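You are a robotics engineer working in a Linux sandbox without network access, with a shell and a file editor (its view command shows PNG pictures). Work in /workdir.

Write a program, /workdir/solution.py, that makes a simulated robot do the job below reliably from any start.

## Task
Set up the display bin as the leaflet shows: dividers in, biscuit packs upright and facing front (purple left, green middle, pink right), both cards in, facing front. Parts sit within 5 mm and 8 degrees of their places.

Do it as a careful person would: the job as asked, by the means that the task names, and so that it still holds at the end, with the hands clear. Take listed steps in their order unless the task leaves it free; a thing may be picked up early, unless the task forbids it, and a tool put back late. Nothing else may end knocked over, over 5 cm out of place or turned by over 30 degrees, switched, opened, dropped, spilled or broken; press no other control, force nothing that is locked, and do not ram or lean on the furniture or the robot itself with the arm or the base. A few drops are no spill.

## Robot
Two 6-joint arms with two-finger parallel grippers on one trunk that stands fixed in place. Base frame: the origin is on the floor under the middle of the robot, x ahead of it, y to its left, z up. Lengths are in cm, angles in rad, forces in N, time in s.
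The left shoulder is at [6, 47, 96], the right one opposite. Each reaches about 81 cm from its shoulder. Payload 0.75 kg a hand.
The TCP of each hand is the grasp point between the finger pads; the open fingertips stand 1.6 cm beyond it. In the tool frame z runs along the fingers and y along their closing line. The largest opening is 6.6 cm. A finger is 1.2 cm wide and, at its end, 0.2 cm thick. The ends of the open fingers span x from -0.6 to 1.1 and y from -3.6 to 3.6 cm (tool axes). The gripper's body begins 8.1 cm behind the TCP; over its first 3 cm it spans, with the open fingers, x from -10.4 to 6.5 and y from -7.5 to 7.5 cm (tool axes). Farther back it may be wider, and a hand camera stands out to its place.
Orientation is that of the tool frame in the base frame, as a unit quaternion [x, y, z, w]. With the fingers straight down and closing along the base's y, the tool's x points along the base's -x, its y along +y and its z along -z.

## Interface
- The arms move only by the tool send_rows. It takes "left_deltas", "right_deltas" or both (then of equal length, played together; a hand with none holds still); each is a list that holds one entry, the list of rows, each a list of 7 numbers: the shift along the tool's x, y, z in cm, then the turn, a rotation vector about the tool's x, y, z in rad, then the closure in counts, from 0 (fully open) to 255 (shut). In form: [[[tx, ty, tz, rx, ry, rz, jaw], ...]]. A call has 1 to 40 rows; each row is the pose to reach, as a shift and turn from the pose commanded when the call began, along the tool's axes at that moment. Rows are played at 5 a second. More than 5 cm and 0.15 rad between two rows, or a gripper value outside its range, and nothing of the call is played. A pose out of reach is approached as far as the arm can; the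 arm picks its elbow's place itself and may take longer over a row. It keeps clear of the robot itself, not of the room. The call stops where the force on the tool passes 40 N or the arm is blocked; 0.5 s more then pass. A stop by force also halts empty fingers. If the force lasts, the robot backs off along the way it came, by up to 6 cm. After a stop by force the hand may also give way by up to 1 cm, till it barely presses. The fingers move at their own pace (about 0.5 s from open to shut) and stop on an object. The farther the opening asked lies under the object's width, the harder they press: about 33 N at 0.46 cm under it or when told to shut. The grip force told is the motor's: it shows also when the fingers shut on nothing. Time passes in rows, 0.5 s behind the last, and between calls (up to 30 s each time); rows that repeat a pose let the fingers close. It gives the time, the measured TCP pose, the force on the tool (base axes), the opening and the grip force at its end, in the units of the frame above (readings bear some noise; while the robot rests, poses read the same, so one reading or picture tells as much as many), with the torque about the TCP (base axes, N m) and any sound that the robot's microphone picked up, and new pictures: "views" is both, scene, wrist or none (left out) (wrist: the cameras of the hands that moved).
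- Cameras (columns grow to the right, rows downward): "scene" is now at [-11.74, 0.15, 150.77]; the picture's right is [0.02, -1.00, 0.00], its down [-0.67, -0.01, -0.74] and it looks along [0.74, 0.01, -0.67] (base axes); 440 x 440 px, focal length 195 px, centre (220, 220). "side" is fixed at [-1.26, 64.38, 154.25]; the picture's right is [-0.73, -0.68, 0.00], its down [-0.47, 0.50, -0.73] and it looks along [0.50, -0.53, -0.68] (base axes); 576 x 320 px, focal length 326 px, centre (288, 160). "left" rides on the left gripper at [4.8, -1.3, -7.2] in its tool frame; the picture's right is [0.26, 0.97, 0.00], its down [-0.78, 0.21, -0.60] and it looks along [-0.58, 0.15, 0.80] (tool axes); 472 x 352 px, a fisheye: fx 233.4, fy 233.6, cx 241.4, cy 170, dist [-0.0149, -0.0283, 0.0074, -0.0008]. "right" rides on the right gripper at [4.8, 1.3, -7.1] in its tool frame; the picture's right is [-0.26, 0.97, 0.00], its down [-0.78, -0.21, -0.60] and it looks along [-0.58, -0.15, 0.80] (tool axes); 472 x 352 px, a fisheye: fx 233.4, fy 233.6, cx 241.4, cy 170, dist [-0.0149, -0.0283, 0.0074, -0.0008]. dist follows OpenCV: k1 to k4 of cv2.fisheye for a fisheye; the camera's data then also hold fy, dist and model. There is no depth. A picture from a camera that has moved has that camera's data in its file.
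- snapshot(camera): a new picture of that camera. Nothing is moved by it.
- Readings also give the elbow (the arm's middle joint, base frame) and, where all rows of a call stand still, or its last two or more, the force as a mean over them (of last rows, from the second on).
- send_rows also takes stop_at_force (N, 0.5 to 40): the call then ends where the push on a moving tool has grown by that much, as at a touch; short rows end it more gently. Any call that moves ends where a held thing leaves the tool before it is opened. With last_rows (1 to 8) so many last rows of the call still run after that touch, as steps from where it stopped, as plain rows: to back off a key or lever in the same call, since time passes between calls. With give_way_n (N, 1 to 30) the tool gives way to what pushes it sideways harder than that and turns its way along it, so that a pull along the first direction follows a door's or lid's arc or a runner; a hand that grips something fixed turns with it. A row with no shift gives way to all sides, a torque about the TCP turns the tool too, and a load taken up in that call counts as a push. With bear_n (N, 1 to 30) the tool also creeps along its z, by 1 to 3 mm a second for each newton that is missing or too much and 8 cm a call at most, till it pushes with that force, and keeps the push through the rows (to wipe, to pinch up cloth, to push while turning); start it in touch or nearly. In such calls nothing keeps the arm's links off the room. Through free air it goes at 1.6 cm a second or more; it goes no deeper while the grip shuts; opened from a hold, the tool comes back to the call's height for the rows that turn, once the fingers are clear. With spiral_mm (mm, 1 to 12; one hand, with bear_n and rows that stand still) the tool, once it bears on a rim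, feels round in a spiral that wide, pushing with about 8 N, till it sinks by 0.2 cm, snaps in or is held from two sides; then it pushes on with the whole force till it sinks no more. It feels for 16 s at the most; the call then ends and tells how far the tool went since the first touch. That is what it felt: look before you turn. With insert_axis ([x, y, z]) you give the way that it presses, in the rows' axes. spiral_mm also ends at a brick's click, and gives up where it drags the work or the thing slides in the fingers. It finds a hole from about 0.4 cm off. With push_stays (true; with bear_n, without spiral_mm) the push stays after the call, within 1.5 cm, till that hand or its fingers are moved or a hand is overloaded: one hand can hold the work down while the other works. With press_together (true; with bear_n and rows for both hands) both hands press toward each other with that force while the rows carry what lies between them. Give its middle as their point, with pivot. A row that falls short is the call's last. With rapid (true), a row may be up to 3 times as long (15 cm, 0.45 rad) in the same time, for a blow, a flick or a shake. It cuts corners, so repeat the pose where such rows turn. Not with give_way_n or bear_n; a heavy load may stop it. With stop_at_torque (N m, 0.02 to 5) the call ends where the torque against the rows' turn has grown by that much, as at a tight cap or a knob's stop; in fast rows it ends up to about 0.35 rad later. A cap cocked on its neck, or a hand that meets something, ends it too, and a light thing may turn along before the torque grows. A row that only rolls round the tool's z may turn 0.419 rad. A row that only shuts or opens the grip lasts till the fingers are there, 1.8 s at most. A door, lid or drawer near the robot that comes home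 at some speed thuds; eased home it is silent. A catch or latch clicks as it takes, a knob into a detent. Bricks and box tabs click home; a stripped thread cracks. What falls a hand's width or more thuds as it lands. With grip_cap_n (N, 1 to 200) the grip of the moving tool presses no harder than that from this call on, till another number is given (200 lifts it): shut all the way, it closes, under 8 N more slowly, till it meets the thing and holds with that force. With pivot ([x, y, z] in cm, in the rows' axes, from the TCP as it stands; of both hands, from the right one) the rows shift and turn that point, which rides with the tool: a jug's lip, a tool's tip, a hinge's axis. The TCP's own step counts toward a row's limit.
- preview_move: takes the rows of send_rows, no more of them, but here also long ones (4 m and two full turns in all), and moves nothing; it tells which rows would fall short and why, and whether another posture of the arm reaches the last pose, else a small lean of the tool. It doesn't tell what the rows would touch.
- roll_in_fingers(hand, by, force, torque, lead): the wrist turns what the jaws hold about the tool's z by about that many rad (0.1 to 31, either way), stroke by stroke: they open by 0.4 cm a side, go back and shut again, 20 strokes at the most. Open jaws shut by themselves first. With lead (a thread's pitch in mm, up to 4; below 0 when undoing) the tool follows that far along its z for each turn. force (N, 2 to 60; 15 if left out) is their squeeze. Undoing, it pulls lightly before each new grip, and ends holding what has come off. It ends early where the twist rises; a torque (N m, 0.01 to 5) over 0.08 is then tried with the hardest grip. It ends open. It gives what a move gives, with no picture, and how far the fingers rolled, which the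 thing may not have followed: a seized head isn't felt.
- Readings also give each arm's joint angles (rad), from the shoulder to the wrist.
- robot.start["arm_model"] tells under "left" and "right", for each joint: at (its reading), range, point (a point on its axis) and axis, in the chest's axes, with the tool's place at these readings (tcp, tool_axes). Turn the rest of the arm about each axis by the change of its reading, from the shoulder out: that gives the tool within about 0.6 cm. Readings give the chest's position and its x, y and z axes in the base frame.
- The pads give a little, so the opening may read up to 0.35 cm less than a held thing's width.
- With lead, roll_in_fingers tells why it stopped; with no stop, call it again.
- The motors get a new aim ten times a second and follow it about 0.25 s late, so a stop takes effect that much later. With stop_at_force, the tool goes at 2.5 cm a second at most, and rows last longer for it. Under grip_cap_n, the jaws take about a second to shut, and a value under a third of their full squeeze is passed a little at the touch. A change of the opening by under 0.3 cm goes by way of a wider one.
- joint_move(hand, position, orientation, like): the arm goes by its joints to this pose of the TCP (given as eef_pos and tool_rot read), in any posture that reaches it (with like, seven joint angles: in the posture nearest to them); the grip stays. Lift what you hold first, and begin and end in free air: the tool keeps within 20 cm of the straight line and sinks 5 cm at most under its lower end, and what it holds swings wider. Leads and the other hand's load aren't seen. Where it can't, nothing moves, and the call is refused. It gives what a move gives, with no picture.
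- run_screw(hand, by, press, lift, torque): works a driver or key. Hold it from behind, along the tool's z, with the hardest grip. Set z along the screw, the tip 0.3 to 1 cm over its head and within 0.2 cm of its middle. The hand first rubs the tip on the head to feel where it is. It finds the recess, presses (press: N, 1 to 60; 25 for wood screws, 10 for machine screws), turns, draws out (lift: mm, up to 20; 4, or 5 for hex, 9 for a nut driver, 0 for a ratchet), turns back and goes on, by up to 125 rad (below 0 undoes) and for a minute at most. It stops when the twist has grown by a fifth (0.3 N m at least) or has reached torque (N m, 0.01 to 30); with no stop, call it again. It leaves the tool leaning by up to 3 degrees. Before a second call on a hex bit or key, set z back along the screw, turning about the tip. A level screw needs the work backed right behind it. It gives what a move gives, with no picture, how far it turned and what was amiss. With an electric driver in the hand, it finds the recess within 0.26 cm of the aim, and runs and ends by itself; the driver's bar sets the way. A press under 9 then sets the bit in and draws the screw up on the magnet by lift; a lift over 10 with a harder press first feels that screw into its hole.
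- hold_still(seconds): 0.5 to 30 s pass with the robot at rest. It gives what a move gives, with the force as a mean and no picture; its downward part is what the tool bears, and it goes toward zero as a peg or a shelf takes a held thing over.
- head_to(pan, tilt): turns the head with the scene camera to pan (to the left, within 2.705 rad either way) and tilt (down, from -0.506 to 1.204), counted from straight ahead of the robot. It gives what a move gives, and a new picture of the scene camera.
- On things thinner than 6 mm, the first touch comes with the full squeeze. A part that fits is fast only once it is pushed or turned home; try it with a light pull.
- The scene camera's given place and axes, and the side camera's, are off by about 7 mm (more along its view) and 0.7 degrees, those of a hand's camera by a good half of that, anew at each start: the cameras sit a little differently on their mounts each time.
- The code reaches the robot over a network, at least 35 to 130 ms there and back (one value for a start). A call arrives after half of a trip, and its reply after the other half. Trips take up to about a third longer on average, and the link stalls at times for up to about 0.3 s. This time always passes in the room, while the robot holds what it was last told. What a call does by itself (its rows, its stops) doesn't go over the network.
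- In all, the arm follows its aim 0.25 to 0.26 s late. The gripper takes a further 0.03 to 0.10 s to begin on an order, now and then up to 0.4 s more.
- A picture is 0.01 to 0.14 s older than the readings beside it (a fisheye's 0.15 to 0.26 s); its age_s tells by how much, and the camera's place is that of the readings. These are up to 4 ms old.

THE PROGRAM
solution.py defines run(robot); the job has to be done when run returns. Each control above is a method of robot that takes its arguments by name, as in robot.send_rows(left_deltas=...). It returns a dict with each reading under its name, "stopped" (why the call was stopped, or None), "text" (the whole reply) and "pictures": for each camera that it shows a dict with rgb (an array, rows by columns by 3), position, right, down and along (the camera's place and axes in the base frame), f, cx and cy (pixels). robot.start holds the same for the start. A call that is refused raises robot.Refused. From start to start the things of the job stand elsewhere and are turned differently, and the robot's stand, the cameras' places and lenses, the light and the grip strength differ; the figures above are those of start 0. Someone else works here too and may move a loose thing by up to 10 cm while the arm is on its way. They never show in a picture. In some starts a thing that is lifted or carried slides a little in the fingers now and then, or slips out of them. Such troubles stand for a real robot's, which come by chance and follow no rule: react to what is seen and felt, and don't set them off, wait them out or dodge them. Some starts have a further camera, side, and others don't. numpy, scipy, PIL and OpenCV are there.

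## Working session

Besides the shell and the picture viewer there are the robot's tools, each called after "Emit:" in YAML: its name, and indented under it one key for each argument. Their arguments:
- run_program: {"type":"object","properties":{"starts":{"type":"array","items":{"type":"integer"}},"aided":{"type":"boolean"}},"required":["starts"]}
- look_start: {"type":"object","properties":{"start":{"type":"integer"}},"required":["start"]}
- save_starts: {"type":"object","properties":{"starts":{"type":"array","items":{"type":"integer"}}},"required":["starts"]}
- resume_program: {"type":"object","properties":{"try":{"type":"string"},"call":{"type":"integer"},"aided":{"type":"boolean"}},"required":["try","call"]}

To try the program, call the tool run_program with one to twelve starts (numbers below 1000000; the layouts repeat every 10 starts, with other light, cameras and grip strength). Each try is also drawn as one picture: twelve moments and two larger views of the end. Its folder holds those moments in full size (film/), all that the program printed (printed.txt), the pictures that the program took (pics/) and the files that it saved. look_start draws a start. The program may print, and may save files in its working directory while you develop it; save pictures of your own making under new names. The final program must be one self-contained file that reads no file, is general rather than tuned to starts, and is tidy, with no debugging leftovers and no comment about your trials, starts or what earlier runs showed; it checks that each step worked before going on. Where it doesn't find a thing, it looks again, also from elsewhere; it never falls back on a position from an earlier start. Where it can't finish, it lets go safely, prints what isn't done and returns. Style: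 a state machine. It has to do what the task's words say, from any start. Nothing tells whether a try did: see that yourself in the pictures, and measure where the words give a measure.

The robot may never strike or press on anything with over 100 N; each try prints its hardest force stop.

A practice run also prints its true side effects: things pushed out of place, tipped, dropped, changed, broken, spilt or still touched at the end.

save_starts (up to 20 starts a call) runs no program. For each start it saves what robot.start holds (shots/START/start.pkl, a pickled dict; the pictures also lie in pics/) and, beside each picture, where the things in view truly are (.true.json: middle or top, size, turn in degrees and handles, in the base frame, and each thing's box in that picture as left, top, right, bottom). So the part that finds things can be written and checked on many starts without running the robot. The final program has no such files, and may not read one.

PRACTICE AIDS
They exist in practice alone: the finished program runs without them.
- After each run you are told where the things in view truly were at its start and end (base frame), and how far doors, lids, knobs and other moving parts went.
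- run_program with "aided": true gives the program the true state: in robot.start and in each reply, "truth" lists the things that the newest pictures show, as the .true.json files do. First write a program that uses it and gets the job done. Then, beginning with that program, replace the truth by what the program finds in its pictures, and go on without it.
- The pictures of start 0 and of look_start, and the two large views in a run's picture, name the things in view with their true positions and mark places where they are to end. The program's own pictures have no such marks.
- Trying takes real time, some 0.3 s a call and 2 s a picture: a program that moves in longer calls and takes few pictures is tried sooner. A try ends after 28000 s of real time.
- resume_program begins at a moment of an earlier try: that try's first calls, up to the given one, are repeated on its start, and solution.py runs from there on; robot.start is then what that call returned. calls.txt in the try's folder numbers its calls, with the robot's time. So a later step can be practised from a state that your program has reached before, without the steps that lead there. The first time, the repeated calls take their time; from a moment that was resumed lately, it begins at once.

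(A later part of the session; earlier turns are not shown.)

```bash
cd /workdir; cat src/c_vision.py src/d_shapes.py
```

```text
# ---------------------------------------------------------------- pictures

# Each kind of edge is a fall, from inside to outside, of one of these mixes of red, green and blue.
KINDS = {
    "dark": lambda r, g, b: -np.sqrt(np.maximum(np.maximum(r, g), b)) / 4,
    "light": lambda r, g, b: np.sqrt((r + g + b) / 3) / 4,
    "grey": lambda r, g, b: 3 * (b - r) / (r + g + b),
    "white": lambda r, g, b: np.sqrt(np.minimum(np.minimum(r, g), b)) / 7,
    "purple": lambda r, g, b: 2.5 * (b - g) / (r + g + b),
    "green": lambda r, g, b: 2.5 * (g - r) / (r + g + b),
    "pink": lambda r, g, b: 3.5 * (b - g) / (r + g + b),
    "yellow": lambda r, g, b: 3 * (g - b - 1.2 * np.maximum(0, r - g)) / (r + g + b),
    "red": lambda r, g, b: 3 * (r - 2 * g + b) / (r + g + b),
}


def sample(image, uv):
    """Values of an image at any array of pixel positions."""
    points = np.asarray(uv, np.float32).reshape(-1, 2)
    padded = np.resize(points, (len(points) // 1000 + 1, 1000, 2))
    values = cv2.remap(image, padded, None, cv2.INTER_LINEAR, borderMode=cv2.BORDER_REPLICATE)
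    return values.reshape(-1, *image.shape[2:])[:len(points)].reshape(*np.shape(uv)[:-1], *image.shape[2:])


class Edges:
    """Points on a thing's edges, with the edge's direction, the way inward and the edge's kind."""

    def __init__(self, points=(), along=(), inward=(), kinds=()):
        self.points, self.along, self.inward = (np.reshape(a, (-1, 3)).astype(float) for a in (points, along, inward))
        self.kinds = np.asarray(kinds, "U8")

    @staticmethod
    def line(a, b, count, inward, kind):
        a, b = np.asarray(a, float), np.asarray(b, float)
        points = a + (b - a) * ((np.arange(count) + 0.5) / count)[:, None]
        return Edges(points, [unit(b - a)] * count, [unit(inward)] * count, [kind] * count)

    @staticmethod
    def join(parts):
        return Edges(*(np.concatenate(field) for field in zip(*(part.fields() for part in [Edges(), *parts]))))

    def fields(self):
        return self.points, self.along, self.inward, self.kinds

    def __getitem__(self, keep):
        return Edges(*(field[keep] for field in self.fields()))

    def at(self, pose):
        R = pose[:3, :3]
        return Edges(carry(pose, self.points), self.along @ R.T, self.inward @ R.T, self.kinds)


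class View:
    """A picture of a hand's camera, with the arm's state when it was taken."""

    def __init__(self, arm, picture):
        self.arm, self.q, self.width = arm, arm.q, arm.width
        self.focal = np.array([picture["f"], picture["fy"]])
        self.centre = np.array([picture["cx"], picture["cy"]])
        self.bend = np.r_[picture["dist"][::-1], 1.0]
        self.rgb = cv2.GaussianBlur(np.asarray(picture["rgb"], np.float32), (0, 0), 0.8) + 6
        self.maps = {}
        self.frame = np.zeros(self.rgb.shape[:2], np.uint8)
        cv2.circle(self.frame, tuple(int(c) for c in self.centre), 230, 1, -1)
        self.frame[:3] = self.frame[-3:] = self.frame[:, :3] = self.frame[:, -3:] = 0
        self.refresh()

    def refresh(self):
        """Takes over the arm's newest calibration."""
        self.pose = self.arm.true_pose(self.q) @ self.arm.mount
        self.eye = self.pose[:3, 3]
        to_camera = inv(self.arm.mount)
        covered = np.zeros_like(self.frame)
        for piece in finger_hulls(self.width):
            for face in carry(to_camera, piece)[ConvexHull(piece).simplices]:
                outline = np.linspace(face, np.roll(face, 1, 0), 6).transpose(1, 0, 2)[::-1].reshape(-1, 3)
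                cv2.fillPoly(covered, [self.project(outline).round().astype(np.int32)], 1)
        rim = self.project(carry(to_camera, np.linspace([-3.2, -14, -6.3], [-3.2, 14, -6.3], 20)))
        cv2.fillPoly(covered, [np.r_[rim, rim[::-1] + [0, 400]].round().astype(np.int32)], 1)
        self.free = (self.frame > cv2.dilate(covered, np.ones((5, 5), np.uint8))).astype(np.float32)

    def map(self, kind):
        if kind not in self.maps:
            self.maps[kind] = KINDS[kind](*cv2.split(self.rgb))
        return self.maps[kind]

    def project(self, points):
        """Pixels of points given in the camera's frame."""
        radius = np.hypot(points[..., 0], points[..., 1]) + 1e-9
        angle = np.minimum(np.arctan2(radius, points[..., 2]), 1.5)
        scale = angle * np.polyval(self.bend, angle * angle) / radius
        return self.centre + self.focal * points[..., :2] * scale[..., None]

    def pixels(self, points):
        return self.project(carry(inv(self.pose), points))

    def rays(self, uv):
        xy = (uv - self.centre) / self.focal
        bent = np.linalg.norm(xy, axis=-1) + 1e-9
        angle = np.minimum(bent, 1.3)
        for _ in range(8):
            angle = np.minimum(bent / np.polyval(self.bend, angle * angle), 1.5)
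        return np.concatenate([xy * (np.sin(angle) / bent)[..., None], np.cos(angle)[..., None]], -1)

    def match(self, edges, reach, free):
        """Seeks edges (in the camera's frame) across their direction, up to reach pixels away.

        Returns the normal of the plane of sight through each edge found, a weight for it,
        and which edges lie in the free part of the picture.
        """
        uv = self.project(edges.points)
        tangent = unit(self.project(edges.points + 0.01 * edges.along) - uv)
        normal = tangent[:, ::-1] * [-1, 1]
        inside = ((self.project(edges.points + 0.01 * edges.inward) - uv) * normal).sum(1)
        normal *= np.where(inside > 0, -1, 1)[:, None]
        steps = np.arange(-reach - 1, reach + 1.01, 0.5)
        across = uv[:, None] + steps[:, None] * normal[:, None]
        probes = across[:, :, None] + np.array([-1.5, 0, 1.5])[:, None] * tangent[:, None, None]
        profile = np.zeros(across.shape[:2])
        for kind in set(edges.kinds):
            profile[edges.kinds == kind] = sample(self.map(kind), probes[edges.kinds == kind]).mean(2)
        fall, steps = profile[:, :-4] - profile[:, 4:], steps[2:-2]
        peak = (fall[:, 1:-1] >= fall[:, :-2]) & (fall[:, 1:-1] > fall[:, 2:]) & (sample(free, across[:, 3:-3]) > 0.99)
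        merit = np.where(peak, fall[:, 1:-1] * np.exp(-(steps[1:-1] / reach) ** 2), -1)
        row, best = np.arange(len(uv)), merit.argmax(1)
        a, b, c = (fall[row, best + i] for i in range(3))
        offset = steps[best + 1] + 0.5 * np.clip(0.5 * (a - c) / np.minimum(a - 2 * b + c, -1e-9), -1, 1)
        found = uv + offset[:, None] * normal
        seen = sample(free, uv) > 0.99
        planes = unit(np.cross(self.rays(found - tangent), self.rays(found + tangent)))
        return planes, np.clip(b / 0.25, 0, 1) * (merit[row, best] > 0.03) * seen, seen


class Fit:
    """Fits the edges of a shape to pictures.

    shape(eye, view) gives the edges that show from the eye, in the thing's frame. The pose
    starts from, and is held by the deviations sigma (along the thing's own axes) near, the guess.
    """

    def __init__(self, shape, views, guess, sigma, reaches=(8, 5, 3, 2.5), screens=None, own=False):
        self.pose = guess
        prior = np.diag(1 / np.asarray(sigma) ** 2)
        for reach in reaches:
            sights = [self.sight(shape, view, reach, screens, own) for view in views]
            points, eyes, planes, weights = (np.concatenate(field) for field in zip(*sights))
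            scale = max(0.5, reach / 3.5)
            for _ in range(3):
                R, lines = self.pose[:3, :3], carry(self.pose, points) - eyes
                normals = planes * (views[0].focal[0] / np.linalg.norm(lines, axis=1))[:, None]
                misses = (lines * normals).sum(1)
                J = np.c_[normals @ R, np.cross(points, normals @ R)]
                W = weights / (1 + (misses / scale) ** 2) ** 2 / (2 * scale) ** 2
                self.information, self.slope = J.T @ (J * W[:, None]), J.T @ (W * misses)
                pull = prior @ to_six(inv(guess) @ self.pose)
                step = -np.linalg.solve(self.information + prior, self.slope + pull)
                self.slope = self.slope + self.information @ step
                self.pose = self.pose @ from_six(step)
        self.count = len(points)
        self.hits = float((np.minimum(2 * weights, 1) * (np.abs(misses) < 1.2)).sum())
        self.score = self.hits / max(self.count, 1)
        self.sigma = np.sqrt(np.diag(np.linalg.inv(self.information + prior)))

    def sight(self, shape, view, reach, screens, own):
        camera = view.arm.mount if own else view.pose
        edges = shape(carry(inv(self.pose), camera[:3, 3]), view)
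        if screens is not None:
            edges = edges[~screens.hide(carry(self.pose, edges.points), camera[:3, 3])]
        free = view.frame.astype(np.float32) if own else view.free
        planes, weights, seen = view.match(edges.at(inv(camera) @ self.pose), reach, free)
        return edges.points[seen], np.tile(camera[:3, 3], (seen.sum(), 1)), planes[seen] @ camera[:3, :3].T, weights[seen]


def seek(shape, views, guess, moves, width, screens=None):
    """The three best of many moves of a guess, judged by the contrast this far to both sides of the shape's edges."""
    scores = np.zeros(len(moves))
    for view in views:
        edges = shape(carry(inv(guess), view.eye), view)
        if screens is not None:
            edges = edges[~screens.hide(carry(guess, edges.points), view.eye)]
        to_camera = (inv(view.pose) @ guess @ moves).astype(np.float32)
        for kind in set(edges.kinds):
            some = edges[edges.kinds == kind]
            sides = np.array([some.points + width * some.inward, some.points - width * some.inward], np.float32)
            uv = view.project(sides[:, None] @ to_camera[:, :3, :3].transpose(0, 2, 1) + to_camera[:, None, :3, 3])
            inside, outside = sample(view.map(kind), uv)
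            scores += (np.clip(inside - outside, -0.1, 0.4) * sample(view.free, uv).min(0)).sum(1)
    return guess @ moves[np.argsort(-scores)[:3]]


def slides(cm, step, degrees):
    """Shifts along x and y, and turns about z, that cover a range."""
    count, turns = round(cm / step), round(degrees / (6 * step))
    shifts = np.tile(np.eye(4), ((2 * count + 1) ** 2, 1, 1))
    shifts[:, :2, 3] = grid(*[np.arange(-count, count + 1) * step] * 2)
    return np.concatenate([shifts @ turn("z", 6 * step * i) for i in range(-turns, turns + 1)])


def plan_view(view, height, low, high, scale):
    """The picture laid onto a level plane; rows run along x and columns along y.

    Returns the colours, where they are known, and the place of every pixel.
    """
    x, y = np.meshgrid(*(np.arange(a, b, 1 / scale) for a, b in zip(low, high)), indexing="ij")
    points = np.stack([x, y, np.full_like(x, height)], -1)
    uv = view.pixels(points).astype(np.float32)
    steep = unit(view.eye - points)[..., 2] > 0.4
    known = (cv2.remap(view.free, uv, None, cv2.INTER_LINEAR) > 0.99) & steep
    return cv2.remap(view.rgb, uv, None, cv2.INTER_LINEAR), known, points


# ---------------------------------------------------------------- shapes

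FLAVOURS = {"purple": (0.43, 0.27, 0.68), "green": (0.33, 0.62, 0.27), "pink": (0.93, 0.43, 0.63)}
PACK = np.array([3.8, 2.9, 1.05])
BISCUITS = ((-0.25, -1.28, 0.97), (1.38, -0.88, 1.11))
# Half sizes of the flat parts, and the kind of edge that they make.
PLATES = {"ticket": ([4.25, 2.5, 0.15], "white"), "divider": ([8.9, 3.1, 0.15], "yellow"),
          "header": ([8.0, 3.75, 0.15], "red")}
# The bin and the rack have x toward their back, y to the left and z up from the table.
UPRIGHT = frame(np.array([[0, 0, -1], [-1, 0, 0], [0, 1, 0]]))
RACK = np.array([6.1, 6.0, 2.0])
STOCK = ("ticket", "divider", "divider", "header")
PITCH, RIB, EAVE, RIDGE, RIB_END, SLOT = 3.2, 0.43, 2.655, 3.48, 12.71, 4.265
FLOOR = np.array([9.42, 13.18, 0.2])


def finger_edges(width):
    parts = []
    for side in (1, -1):
        at = lambda x, out, z: [x, side * (width / 2 + out + 0.02), z]
        parts += [Edges.line(at(-0.24, 0, 1.35), at(-2.536, 0.636, -5), 16, [1, 0, 0], "dark"),
                  Edges.line(at(0.61, 0, 1.62), at(0.01, 0, 1.63), 5, [0, 0, -1], "dark"),
                  Edges.line(at(0.76, 0.256, 1.62), at(1.62, 1.94, -2.5), 14, [-1, -0.3 * side, 0], "dark")]
    return Edges.join(parts)


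def pillow(x, y):
    """Half the thickness of a pack."""
    return (PACK[2] * np.clip(1 - np.abs(x / 3.6) ** 2.2, 0, 1) ** 1.25
            * np.clip(1 - np.abs(y / 2.9) ** 8.6, 0, 1) ** 5.8)


def pack_print():
    """The edges of the print on a pack's face, with the face's normal at each."""
    parts = [Edges.line([2.82 * s, -2, 0], [2.82 * s, 2, 0], 8, [-s, 0, 0], "white") for s in (1, -1)]
    parts.append(Edges.line([-2.3, 1.55, 0], [0, 1.55, 0], 4, [0, -1, 0], "white"))
    for (x, y, radius), (first, last) in zip(BISCUITS, ((85, 310), (-105, 140))):
        angles = np.radians(np.linspace(first, last, 10))
        out = np.c_[np.cos(angles), np.sin(angles), 0 * angles]
        parts.append(Edges([x, y, 0] + radius * out, np.cross([0, 0, 1], out), out, ["white"] * 10))
    edges = Edges.join(parts)
    x, y, _ = edges.points.T
    edges.points[:, 2] = pillow(x, y)
    normals = unit(np.c_[pillow(x - 0.1, y) - pillow(x + 0.1, y), pillow(x, y - 0.1) - pillow(x, y + 0.1), 0 * x + 0.2])
    for direction in (edges.along, edges.inward):
        direction[:, 2] = -(direction[:, :2] * normals[:, :2]).sum(1) / normals[:, 2]
    return edges, normals


PRINT, PRINT_NORMALS = pack_print()


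def print_shape(eye, view=None):
    return PRINT[(unit(eye - PRINT.points) * PRINT_NORMALS).sum(1) > 0.4]


def pack_shape(flavour):
    def shape(eye, view=None):
        parts = [print_shape(eye)]
        for s in (1, -1):
            if abs(eye[2]) > 0.65 * (3.75 - s * eye[0]):
                parts.append(Edges.line([3.75 * s, -2.6, 0], [3.75 * s, 2.6, 0], 8, [-s, 0, 0], flavour))
            if abs(eye[2]) > 0.9 * (2.87 - s * eye[1]):
                for end in (1, -1):
                    parts.append(Edges.line([3.0 * end, 2.87 * s, 0], [3.6 * end, 2.87 * s, 0], 2, [0, -s, 0], flavour))
        return Edges.join(parts)
    return shape


def outline(low, high, eye, kind, spacing=0.8):
    """The edges of a box that stand against what is behind it."""
    low, high, parts = np.asarray(low, float), np.asarray(high, float), []
    for axis in range(3):
        j, k = (axis + 1) % 3, (axis + 2) % 3
        for sj, sk in itertools.product((1, -1), repeat=2):
            a = low.copy()
            a[j], a[k] = (high if sj > 0 else low)[j], (high if sk > 0 else low)[k]
            b = a.copy()
            b[axis] = high[axis]
            count = int((high[axis] - low[axis]) / spacing)
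            if count and (sj * (eye[j] - a[j]) > 0) != (sk * (eye[k] - a[k]) > 0):
                parts.append(Edges.line(a, b, count, -sj * np.eye(3)[j] - sk * np.eye(3)[k], kind))
    return Edges.join(parts)


def plate_shape(kind):
    half, edge = PLATES[kind]
    return lambda eye, view=None: outline(np.negative(half), half, eye, edge, 0.5)


def rack_shape(eye, view=None):
    return outline(-RACK * [1, 1, 0], RACK, eye, "dark", 0.4)


def groove(index):
    """The pose, in the rack's frame, of the plate that stands in this groove."""
    return shift(3.0 * index - 4.5, 0, 0.5) @ UPRIGHT @ shift(y=PLATES[STOCK[index]][0][1])


def group_shape(members):
    """The shape of several things, given as (kind, pose), that may hide each other."""
    def shape(eye, view=None):
        solids = sum((Solids.box(*BOXES[kind]).at(pose) for kind, pose in members), Solids())
        edges = Edges.join([SHAPES[kind](carry(inv(pose), eye)).at(pose) for kind, pose in members])
        return edges[~solids.hide(edges.points, eye)]
    return shape


def bin_model():
    """All edges of the bin's ribs and floor, the side of its rib that each is on, and its role."""
    parts, sides, roles = [], [], []

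    def add(role, side, *line):
        parts.append(Edges.line(*line))
        sides.extend([side] * line[2])
        roles.extend([role] * line[2])

    for x, s in itertools.product((np.arange(6) - 2.5) * PITCH, (1, -1)):
        face, down = x + s * RIB, np.array([s * RIB, 0, EAVE - RIDGE])
        for a, b in ((0.4 - RIB_END, -SLOT - 0.7), (0.7 - SLOT, SLOT - 0.7), (SLOT + 0.7, RIB_END - 0.4)):
            add("ridge", s, [x, a, RIDGE], [x, b, RIDGE], 4, down, "light")
            add("roof", s, [face, a, EAVE], [face, b, EAVE], 4, -down, "light")
        for y, t in itertools.product((SLOT, -SLOT), (1, -1)):
            add("roof", s, [face, y + 0.19 * t, EAVE], [x, y + 0.4 * t, RIDGE], 2, [0, t, 0], "light")
            add("face", s, [face, y + 0.15 * t, 1.0], [face, y + 0.15 * t, 2.5], 2, [0, t, 0], "light")
        for t in (1, -1):
            add("roof", s, [face, t * RIB_END, EAVE], [x, t * RIB_END, RIDGE], 2, [0, -t, 0], "grey")
            add("face", s, [face, t * RIB_END, 0.6], [face, t * RIB_END, EAVE], 3, [0, -t, 0], "grey")
    x, y, z = FLOOR
    for s in (1, -1):
        add("floor", 0, [0.5 - x, s * y, z], [x - 0.5, s * y, z], 14, [0, -s, 0], "grey")
        for t in (1, -1):
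            add("floor", 0, [s * x, t * (y - 0.5), z], [s * x, t * 5.5, z], 6, [-s, 0, 0], "grey")
    return Edges.join(parts), np.array(sides), np.array(roles)


BIN_EDGES, BIN_SIDES, BIN_ROLES = bin_model()
RIBS = sum((Solids.box([x - RIB, -RIB_END, 0], [x + RIB, RIB_END, RIDGE],
                       [([s * (RIDGE - EAVE), 0, RIB], [x, 0, RIDGE]) for s in (1, -1)])
            for x in (np.arange(6) - 2.5) * PITCH), Solids())


def bin_shape(eye, view=None):
    points = BIN_EDGES.points
    sight = unit(eye - points)
    roof = lambda s: (sight[:, 0] * s * (RIDGE - EAVE) + sight[:, 2] * RIB) / np.hypot(RIDGE - EAVE, RIB)
    shows = np.select([BIN_ROLES == "ridge", BIN_ROLES == "roof", BIN_ROLES == "face"],
                      [(roof(BIN_SIDES) > 0.25) & (roof(-BIN_SIDES) < 0), roof(BIN_SIDES) > 0.25,
                       sight[:, 0] * BIN_SIDES > 0.2], True)
    behind = points - sight * ((points[:, 2] - FLOOR[2]) / sight[:, 2])[:, None]
    against_table = (np.abs(behind[:, 1]) > FLOOR[1] + 0.15) & (sight[:, 1] * points[:, 1] < 0)
    shows &= (BIN_EDGES.kinds != "grey") | (BIN_ROLES == "floor") | against_table
    edges = BIN_EDGES[shows]
    return edges[~RIBS.hide(edges.points, eye)]


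SHAPES = {"bin": bin_shape, "rack": rack_shape, **{kind: pack_shape(kind) for kind in FLAVOURS},
          **{kind: plate_shape(kind) for kind in PLATES}}
BOXES = {"bin": ([-10.6, -13.3, 0], [10.8, 13.3, 7.5]), "rack": (-RACK * [1, 1, 0], RACK),
         **{kind: (-PACK, PACK) for kind in FLAVOURS},
         **{kind: (np.negative(half), half) for kind, (half, _) in PLATES.items()}}


class Place:
    """A place in the bin: what goes there, its pose in the bin's frame, and how high it is lifted to get in."""

    def __init__(self, kind, name, x, y, foot, entry, degrees=0):
        self.kind, self.name, self.entry = kind, name, entry - foot
        self.seat = flat(x, y, foot + BOXES[kind][1][1], degrees) @ UPRIGHT


# In the leaflet's order; each column is filled from the back.
PLACES = [Place("divider", "left divider", 0, SLOT, FLOOR[2], RIDGE, -90),
          Place("divider", "right divider", 0, -SLOT, FLOOR[2], RIDGE, -90),
          *(Place(flavour, f"{flavour} pack {row + 1}", (row - 2) * PITCH, (1 - column) * 2 * SLOT, FLOOR[2], 6.6)
            for column, flavour in enumerate(FLAVOURS) for row in range(4, -1, -1)),
          Place("ticket", "price ticket", -9.8, 0, 0.7, 3.4),
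          Place("header", "header card", 9.8, 0, 4.9, 7.3)]


# ---------------------------------------------------------------- finding things on the table

TABLE_LOW, TABLE_HIGH = np.array([16.0, -62.0]), np.array([92.0, 62.0])


def pack_paper(x, y):
    """How white a pack's face is, from 0 to 1."""
    white = ((np.abs(x) < 2.82) & (np.abs(y) < 2.75)).astype(np.float32)
    white[(np.abs(x + 1.16) < 1.29) & (np.abs(y - 1.91) < 0.36)] = 0.25
    white[(np.abs(x + 0.5) < 1.85) & (np.abs(y - 0.86) < 0.41)] = 0.7
    for cx, cy, radius in BISCUITS:
        white[np.hypot(x - cx, y - cy) < radius] = 0.15
    return white


def peaks(score, radius, least):
    """Indices of the local maxima above a least value, best first."""
    top = (score >= cv2.dilate(score, np.ones((2 * radius + 1,) * 2, np.uint8))) & (score > least)
    return sorted(map(tuple, np.argwhere(top)), key=lambda index: -score[index])


def flavour_at(view, pose):
    """The flavour whose colour the end bands of a pack at this pose have, or None."""
    bands = grid([-3.2, 3.2], np.linspace(-2.3, 2.3, 8), [0.1])
    paper = np.array([[-2.1, -0.9, 0], [-2.0, -1.6, 0], [-1.6, -2.0, 0], [1.0, 1.6, 0], [2.2, 0.9, 0], [0.7, 1.9, 0]])
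    paper[:, 2] = pillow(paper[:, 0], paper[:, 1])
    white = np.median(sample(view.rgb, view.pixels(carry(pose, paper))), 0)
    colours = sample(view.rgb, view.pixels(carry(pose, bands))) / white
    chroma = colours - colours.mean(1, keepdims=True)
    for name, colour in FLAVOURS.items():
        tint = unit(np.subtract(colour, np.mean(colour)))
        if np.mean((unit(chroma) @ tint > 0.92) & (chroma @ tint > 0.1)) > 0.35:
            return name
    return None


def spot_packs(view, height, low=TABLE_LOW, high=TABLE_HIGH):
    """Rough poses of what looks like a pack lying face up with its middle at this height."""
    rgb, known, points = plan_view(view, height + 0.7, low, high, 3)
    image = np.sqrt(rgb.min(2))
    x, y = np.meshgrid(*[np.arange(-13, 14) / 3] * 2, indexing="ij")
    angles, scores = np.arange(0, 360, 15), []
    for c, s in zip(np.cos(np.radians(angles)), np.sin(np.radians(angles))):
        along, up = c * x + s * y, c * y - s * x
        window = ((np.abs(along) < 3.6) & (np.abs(up) < 2.7)).astype(np.float32)
        window /= window.sum()
        pattern = cv2.GaussianBlur(pack_paper(along, up), (0, 0), 0.9)
        pattern -= (pattern * window).sum()
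        level = cv2.filter2D(image, -1, window)
        contrast = np.sqrt(np.maximum(cv2.filter2D(image * image, -1, window) - level * level, 0) + 0.3)
        score = cv2.filter2D(image, -1, pattern * window / np.sqrt((pattern ** 2 * window).sum())) / contrast
        scores.append(score * (cv2.filter2D(known.astype(np.float32), -1, window) > 0.9))
    return [flat(*points[index][:2], height, angles[np.argmax([score[index] for score in scores])])
            for index in peaks(np.max(scores, 0), 10, 0.55)]


def spot_bin(view, table):
    """Rough poses of grey patches as large as the bin."""
    rgb, known, points = plan_view(view, table + 2, TABLE_LOW, TABLE_HIGH, 1)
    grey = np.where(known, np.where(np.abs(KINDS["grey"](*cv2.split(rgb + 1))) < 0.3, 1, -1), 0).astype(np.float32)
    x, y = np.meshgrid(*[np.arange(-20, 21.0)] * 2, indexing="ij")
    angles, scores = np.arange(-42, 43, 6), []
    for c, s in zip(np.cos(np.radians(angles)), np.sin(np.radians(angles))):
        outside = np.maximum(np.abs(c * x + s * y) - FLOOR[0], np.abs(c * y - s * x) - FLOOR[1])
        pattern = np.select([outside < 0, outside < 3.5], [1.0, -1.3])
        scores.append(cv2.filter2D(grey, -1, (pattern / np.abs(pattern).sum()).astype(np.float32)))
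    return [flat(*points[index][:2], table, angles[np.argmax([s[index] for s in scores])])
            for index in peaks(np.max(scores, 0), 6, 0.45)]


def spot_rack(view, table):
    """Rough places of yellow patches as large as the dividers."""
    rgb, known, points = plan_view(view, table + 5.5, TABLE_LOW, TABLE_HIGH, 2)
    yellow = ((KINDS["yellow"](*cv2.split(rgb + 1)) > 0.45) & known).astype(np.uint8)
    count, labels, stats, _ = cv2.connectedComponentsWithStats(cv2.morphologyEx(yellow, cv2.MORPH_OPEN, np.ones((3, 3))))
    spots = []
    for label in np.argsort(-stats[1:, cv2.CC_STAT_AREA])[:2] + 1:
        patch = points[labels == label]
        if len(patch) > 120:
            x, y = np.linalg.eigh(np.cov(patch[:, :2].T))[1][:, 0]
            spots.append(flat(*patch.mean(0)[:2], table, np.degrees(np.arctan(y / x))))
    return spots
```

```bash
cd /workdir; cat src/e_world.py src/f_room.py
```

```text
# ---------------------------------------------------------------- what is known


class Thing:
    """Something of the job. While a hand holds it, grasp is its pose in the tool frame."""

    def __init__(self, kind, pose):
        self.kind, self.pose, self.grasp = kind, pose, None
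        self.rest = 1.03 if kind in FLAVOURS else 0.0
        self.credit = 0

    @property
    def shape(self):
        return SHAPES[self.kind]

    @property
    def skin(self):
        return skin(*BOXES[self.kind], 2.0)

    @property
    def solids(self):
        return Solids.box(*BOXES[self.kind]).at(self.pose)


class Calibration:
    """A Kalman filter over both arms' errors, the table's height and the things that lie still on it."""

    def __init__(self, arms, table):
        self.arms, self.marks = arms, []
        self.fixed = len(arms) * len(ERROR_SIZES) + 1
        self.mean = np.r_[np.zeros(self.fixed - 1), table]
        self.cov = np.eye(self.fixed)

    @property
    def table(self):
        return self.mean[self.fixed - 1]

    def terms(self, arm):
        first = self.arms.index(arm) * len(ERROR_SIZES)
        return slice(first, first + len(ERROR_SIZES))

    def place(self, thing):
        first = self.fixed + 3 * self.marks.index(thing)
        return slice(first, first + 3)

    def grow(self, mean, sigma):
        self.mean = np.r_[self.mean, mean]
        self.cov = np.pad(self.cov, (0, len(mean))) + np.diag(np.r_[np.zeros(len(self.cov)), sigma] ** 2)

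    def shrink(self, part):
        self.mean = np.delete(self.mean, part)
        self.cov = np.delete(np.delete(self.cov, part, 0), part, 1)

    def release(self, *things):
        """Forgets that things lie still (all of them if none is named)."""
        for thing in things or list(self.marks):
            if thing in self.marks:
                self.shrink(self.place(thing))
                self.marks.remove(thing)

    def effects(self, view):
        """The shift and turn of the view's camera for each error of its arm."""
        arm = view.arm
        poses = [arm.true_pose(view.q, arm.error + step) @ arm.mount
                 for step in np.r_[[0 * arm.error], 0.01 * np.eye(len(arm.error))]]
        return np.array([np.r_[(P - poses[0])[:3, 3], rotvec(P[:3, :3] @ poses[0][:3, :3].T)] for P in poses[1:]]).T / 0.01

    def doubt(self, view):
        """How far off the camera's height over the table and its tilt may be, in cm and in degrees."""
        J = np.zeros((6, len(self.mean)))
        J[:, self.terms(view.arm)], J[2, self.fixed - 1] = self.effects(view), -1
        sigma = np.sqrt(np.diag(J @ self.cov @ J.T))
        return sigma[2] + 0.1, np.degrees(sigma[3:5].max()) + 0.2

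    def fuse(self, view, sightings):
        """Takes in (thing, fit) pairs of one view. Returns the things that do rest flat on the table."""
        arm, effects, to_camera = view.arm, self.effects(view), inv(view.pose)
        for thing, fit in sightings:
            if thing not in self.marks:
                self.marks.append(thing)
                self.grow([*fit.pose[:2, 3], heading(fit.pose)], [20, 20, 60])
        self.grow(np.zeros(6), spread(0.05, 0.1))

        def camera(mean):
            pose = arm.true_pose(view.q, mean[self.terms(arm)]) @ arm.mount
            return frame(rot(mean[-3:]) @ pose[:3, :3], pose[:3, 3] + mean[-6:-3])

        def resting(thing, mean):
            x, y, degrees = mean[self.place(thing)]
            return flat(x, y, mean[self.fixed - 1] + thing.rest, degrees)

        def update(thing, seen, noise):
            mean = self.mean
            for _ in range(3):
                eye, pose = camera(mean), resting(thing, mean)
                lever = np.eye(6)
                lever[:3, 3:] = np.cross(np.eye(3), pose[:3, 3] - eye[:3, 3]).T
                J = np.zeros((6, len(mean)))
                J[:, self.terms(arm)], J[:, -6:], J[2, self.fixed - 1] = lever @ effects, lever, -1
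                J[[0, 1, 5], self.place(thing)] = -np.diag([1, 1, np.radians(1)])
                J = np.kron(np.eye(2), pose[:3, :3].T) @ J
                miss = to_six(inv(pose) @ eye @ seen) - J @ (mean - self.mean)
                weight = np.linalg.inv(J @ self.cov @ J.T + noise)
                gain = self.cov @ J.T @ weight
                mean = self.mean - gain @ miss
            if miss @ weight @ miss > 25:
                return False
            self.mean, self.cov = mean, self.cov - gain @ J @ self.cov
            self.cov = (self.cov + self.cov.T) / 2
            return True

        agreed = []
        for thing, fit in sorted(sightings, key=lambda pair: -pair[1].hits):
            noise = np.linalg.inv(fit.information + np.diag(spread(5.0, 20.0) ** -2))
            seen = to_camera @ fit.pose @ from_six(-noise @ fit.slope)
            noise = noise + np.diag(spread(0.04, 0.2 if thing.kind == "bin" else 0.8) ** 2)
            if not update(thing, seen, noise):
                part = self.place(thing)
                self.cov[part, part] += np.diag([20.0, 20.0, 60.0]) ** 2
                if not update(thing, seen, noise):
                    thing.pose = fit.pose
                    continue
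            agreed.append(thing)
        view.pose = camera(self.mean)
        view.eye = view.pose[:3, 3]
        self.shrink(slice(-6, None))
        for thing, _ in sightings:
            if thing not in agreed:
                self.release(thing)
        for thing in self.marks:
            thing.pose = resting(thing, self.mean)
        for each in self.arms:
            each.error = self.mean[self.terms(each)]
        return agreed


def calibrate_mount(arm, views):
    """Finds where the camera truly sits on the hand from the fingers in its pictures."""
    to_camera = inv(arm.mount)
    fit = Fit(lambda eye, view: finger_edges(view.width).at(to_camera), views, arm.mount, spread(0.4, 0.4),
              (30, 25, 20, 14, 10, 6, 4, 3, 3), own=True)
    if fit.score > 0.5:
        arm.mount = arm.mount @ inv(fit.pose) @ arm.mount
    return fit.score > 0.5


# ---------------------------------------------------------------- the room

TABLE = 74.0
# The robot's own platform, and the space behind the bin in which the leaflet stands.
FURNITURE = Solids.box([-60, -80, 0], [17.5, 80, 83.5]) + Solids.box([67, -19, 0], [100, 25, 100])
# Joint angles of the left arm; the right arm takes their mirror image.
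HOME = (-0.1, -0.25, 2.0, 0.0, 1.25, 0.0)
SURVEY = ((-0.02, 0.45, 1.33, -0.02, 0.66, -2.36), (-0.1, 0.61, 1.02, -0.35, 1.16, -1.65),
          (-0.23, 0.1, 1.94, -0.69, 0.73, -1.63), (-0.67, 0.58, 1.12, -0.54, 1.6, -0.6),
          (-0.36, 0.12, 1.77, -0.02, 1.72, 0.7), (-0.6, 0.33, 1.65, 0.47, 1.6, 1.39),
          (-0.25, 0.68, 0.94, 0.65, 1.33, 2.21), (-0.51, 0.22, 1.73, 0.6, 0.75, 2.25))
# The line of sight, in the tool frame, that runs through the free part of a hand's picture.
SIGHT = unit([-0.25, 0, 1])


def posture(arm, joints):
    return np.multiply(joints, [arm.sign, 1, 1, arm.sign, 1, arm.sign])


def effort(q, start):
    return float(np.linalg.norm((q - start) * [2, 2, 1.5, 0.7, 0.7, 0.5]))


def solids_of(things, without=()):
    return sum((thing.solids for thing in things if thing and thing not in without), Solids())


class Room:
    """Where everything is, and how the arms get about and look at it."""

    def __init__(self, robot):
        self.robot = robot
        self.arms = self.left, self.right = [Arm(robot, side) for side in ("left", "right")]
        self.calibration = Calibration(self.arms, TABLE)
        self.bin = self.rack = None
        self.packs, self.stock, self.placed = [], {}, {}

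    @property
    def table(self):
        return self.calibration.table

    def other(self, arm):
        return self.right if arm is self.left else self.left

    def nearer(self, pose):
        return self.left if pose[1, 3] > 0 else self.right

    def clutter(self, without=()):
        """The furniture and everything that stands on the table."""
        return FURNITURE + solids_of([self.bin, self.rack, *self.packs, *self.stock.values(), *self.placed.values()], without)

    def obstacles(self, arm):
        other = self.other(arm)
        return self.clutter() + Solids.box([0, -150, 0], [200, 150, self.table]) + other.body() + solids_of([other.held])

    def screens(self, arm, without=()):
        """What may stand between the arm's camera and what it looks at."""
        things = [self.rack, *self.stock.values(), *self.placed.values(), self.left.held, self.right.held]
        return self.other(arm).body() + solids_of(things, without)

    # ------------------------------------------------------------ getting about

    def route(self, arm, q):
        """A list of joint angles that leads to q well clear of everything, or None."""
        obstacles, home = self.obstacles(arm), posture(arm, HOME)
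        ends = [(arm.skin(end), obstacles.clearance(arm.skin(end))) for end in (arm.goal, q)]

        def clear(point):
            points = arm.skin(point)
            near = min(room + 0.15 * np.linalg.norm(points - end, axis=1).max() for end, room in ends)
            return obstacles.clearance(points) > min(near, 2.5) - 0.3

        def lifted(end, by):
            return [end - [0, by, 0, 0, 0, 0]] if by else []

        for by_home, first, last in sorted(itertools.product((0, 1), (0, 0.15, 0.4), (0, 0.15, 0.4)), key=sum):
            stops = [arm.goal, *lifted(arm.goal, first), *[home] * by_home, *lifted(q, last), q]
            path = [point for a, b in zip(stops, stops[1:]) for point in arm.joint_path(b, a)]
            if all(map(clear, path)):
                return path
        return None

    def travel(self, arm, q):
        if q is None:
            raise Trouble(f"the {arm.side} hand cannot reach its goal")
        if arm.lost:
            arm.sync()
        other = self.other(arm)
        path = self.route(arm, q) if other.body().clearance(arm.skin(q)) > 1.0 else None
        if path is None and not other.held:
            self.park(other)
            path = self.route(arm, q)
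        if path is None:
            raise Trouble(f"the {arm.side} hand has no free way")
        if not arm.follow(path):
            raise Trouble(f"the {arm.side} hand was stopped on its way")

    def go(self, arm, pose):
        self.travel(arm, arm.joints_for(pose, 0.04))

    def park(self, arm):
        home = posture(arm, HOME)
        if arm.lost:
            arm.sync()
        if effort(arm.goal, home) > 0.01:
            arm.follow(self.route(arm, home) or arm.joint_path(home))

    def viewpoints(self, arm, target, toward, distance):
        """Joint angles from which the camera looks at a target from about the given side, best first."""
        eye, found = arm.mount[:3, 3], []
        sight = unit(SIGHT - [0, eye[1] / distance, 0])
        base = np.stack([unit(np.cross([0, 1, 0], sight)), unit(np.cross(sight, np.cross([0, 1, 0], sight))), sight])
        toward = unit(toward)
        across = unit(np.cross([0.01, 0, 1], toward))
        for a, b in grid(*[np.arange(-2, 3) * 0.22] * 2):
            back = unit(toward + a * across + b * np.cross(toward, across))
            down = unit(back * back[2] - [0.01, 0, 1])
            for roll in np.radians(np.arange(-180, 180, 20)):
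                R = rot(back * roll) @ np.stack([down, np.cross(-back, down), -back], 1) @ base
                pose = frame(R, target + distance * back - R @ eye)
                if arm.reserve(pose) > 1.0:
                    found.append((4 * np.hypot(a, b) + 0.2 * effort(arm.solve(pose), arm.goal), pose))
        obstacles, hand = self.obstacles(arm), self.other(arm).body()
        for _, pose in sorted(found, key=lambda pair: pair[0]):
            q = arm.joints_for(pose)
            if (q is not None and obstacles.clearance(arm.skin(q)) > 2.0
                    and not hand.hide(target[None], carry(pose, eye))[0]):
                yield q

    def look(self, arm):
        arm.note(self.robot.hold_still(seconds=0.5))
        return View(arm, self.robot.snapshot(camera=arm.side)["pictures"][arm.side])

    def look_at(self, arm, target, toward, distance):
        """Moves the camera to see a target from about the given side, and takes a picture."""
        arm.opening = WIDEST
        for q in itertools.islice(self.viewpoints(arm, np.asarray(target), toward, distance), 6):
            if self.route(arm, q):
                self.travel(arm, q)
                return self.look(arm)
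        raise Trouble(f"the {arm.side} camera finds no place to look from")

    # ------------------------------------------------------------ reading pictures

    def observe(self, view):
        """Updates what lies on the table, and the calibration, from one picture. Returns what was seen."""
        view.refresh()
        sightings = self.sight_packs(view)
        seen = self.calibration.fuse(view, sightings) if sightings else []
        for pack in list(self.packs):
            if pack in seen:
                pack.credit = min(pack.credit + 1, 2)
            elif self.should_show(view, pack) or pack.credit == 0:
                pack.credit -= 1
                if pack.credit <= 0:
                    self.forget(pack)
        fit = self.sight_bin(view)
        if fit:
            self.bin = self.bin or Thing("bin", fit.pose)
            seen += self.calibration.fuse(view, [(self.bin, fit)])
        self.follow_bin()
        return seen

    def forget(self, pack):
        self.calibration.release(pack)
        if pack in self.packs:
            self.packs.remove(pack)

    def should_show(self, view, thing):
        corners = carry(thing.pose, grid([-4.5, 0, 4.5], [-3.5, 0, 3.5], [0.5]))
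        line = view.eye - thing.pose[:3, 3]
        screens = self.screens(view.arm) + solids_of([self.bin])
        return (np.linalg.norm(line) < 40 and unit(line)[2] > 0.6 and sample(view.free, view.pixels(corners)).min() > 0.99
                and not screens.hide(corners, view.eye).any())

    def sight_packs(self, view):
        cm, degrees = self.calibration.doubt(view)
        taken, held = solids_of([self.bin, self.rack]), solids_of([self.left.held, self.right.held])
        sightings = []
        for guess in [pack.pose for pack in self.packs] + spot_packs(view, self.table + 1.03):
            line = view.eye - guess[:3, 3]
            if (unit(line)[2] < 0.45 or taken.clearance(guess[None, :3, 3]) < 1.5
                    or (taken + held).hide(guess[None, :3, 3], view.eye)[0]
                    or any(apart(guess, fit.pose)[0] < 4 for _, fit in sightings)):
                continue
            off = cm + np.linalg.norm(line) * np.radians(degrees) * 0.7
            sigma = spread([1 + off, 1 + off, off], [degrees + 1, degrees + 1, 8])
            fit = Fit(print_shape, [view], guess, sigma, (np.clip(150 / np.linalg.norm(line), 4, 9), 4, 3))
            flavour = fit.score > 0.65 and fit.count > 15 and flavour_at(view, fit.pose)
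            if not flavour:
                continue
            fit = Fit(SHAPES[flavour], [view], fit.pose, sigma, (3, 2.5))
            if fit.score < 0.72 or fit.count < 35:
                continue
            near = [pack for pack in self.packs if pack.kind == flavour and apart(pack.pose, fit.pose)[0] < 5]
            if not near:
                near = [Thing(flavour, fit.pose)]
                self.packs += near
            if all(near[0] is not thing for thing, _ in sightings):
                sightings.append((near[0], fit))
        return sightings

    def sight_bin(self, view):
        still = self.bin in self.calibration.marks
        guesses = [self.bin.pose] if self.bin else spot_bin(view, self.table)[:1]
        if not guesses or np.linalg.norm(guesses[0][:3, 3] - view.eye) > 40:
            return None
        cm, degrees = self.calibration.doubt(view)
        sigma = spread([1.0, 1.0, cm + 0.2], [degrees + 0.2, degrees + 0.2, 4])
        starts = [(0, 0, 0)] if still else grid([-3.2, -1.6, 0, 1.6, 3.2], [-1.2, 1.2], [-3, 3])
        screens = self.screens(view.arm)
        fit = max((Fit(bin_shape, [view], guesses[0] @ flat(x, y, 0, angle), sigma, (10, 7, 5, 3, 2.5), screens)
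                   for x, y, angle in starts), key=lambda fit: fit.hits)
        least = 40 if self.placed else 60 if still else 110
        return fit if fit.score > 0.55 and fit.hits > least else None

    def follow_bin(self):
        for place, thing in self.placed.items():
            thing.pose = self.bin.pose @ place.seat

    def sight_rack(self, views, cm):
        """Fits the rack, and then each plate that is still in it, to pictures. Returns whether it showed."""
        left = list(self.stock if self.rack else range(len(STOCK)))
        shape = group_shape([("rack", np.eye(4))] + [(STOCK[index], groove(index)) for index in left])
        guesses = [self.rack.pose] if self.rack else [guess for view in views for guess in spot_rack(view, self.table)]
        sigma = spread([2, 2, 0.2], [0.7, 0.7, 10])
        fits = [Fit(shape, views, start, sigma, (10, 7, 5, 4, 4))
                for guess in guesses[:2] for start in seek(shape, views, guess, slides(cm, 1.0, 24), 0.8)]
        fit = max(fits, key=lambda fit: fit.hits, default=None)
        if fit is None or fit.score < 0.33 or fit.hits < 30:
            return False
        self.rack = self.rack or Thing("rack", fit.pose)
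        self.rack.pose = flat(*fit.pose[:2, 3], self.table, heading(fit.pose))
        self.stock = {index: Thing(STOCK[index], self.rack.pose @ groove(index)) for index in left}
        for plate in self.stock.values():
            fit = self.refit(plate, views, spread([0.7, 0.07, 0.15], [3, 1, 0.5]), (10, 7, 4, 3))
            plate.pose = fit.pose if fit.score > 0.4 else plate.pose
        return True

    def refit(self, thing, views, sigma, reaches):
        screens = self.screens(views[0].arm, [thing]) + (RIBS.at(self.bin.pose) if self.bin else Solids())
        return Fit(thing.shape, views, thing.pose, sigma, reaches, screens)
```

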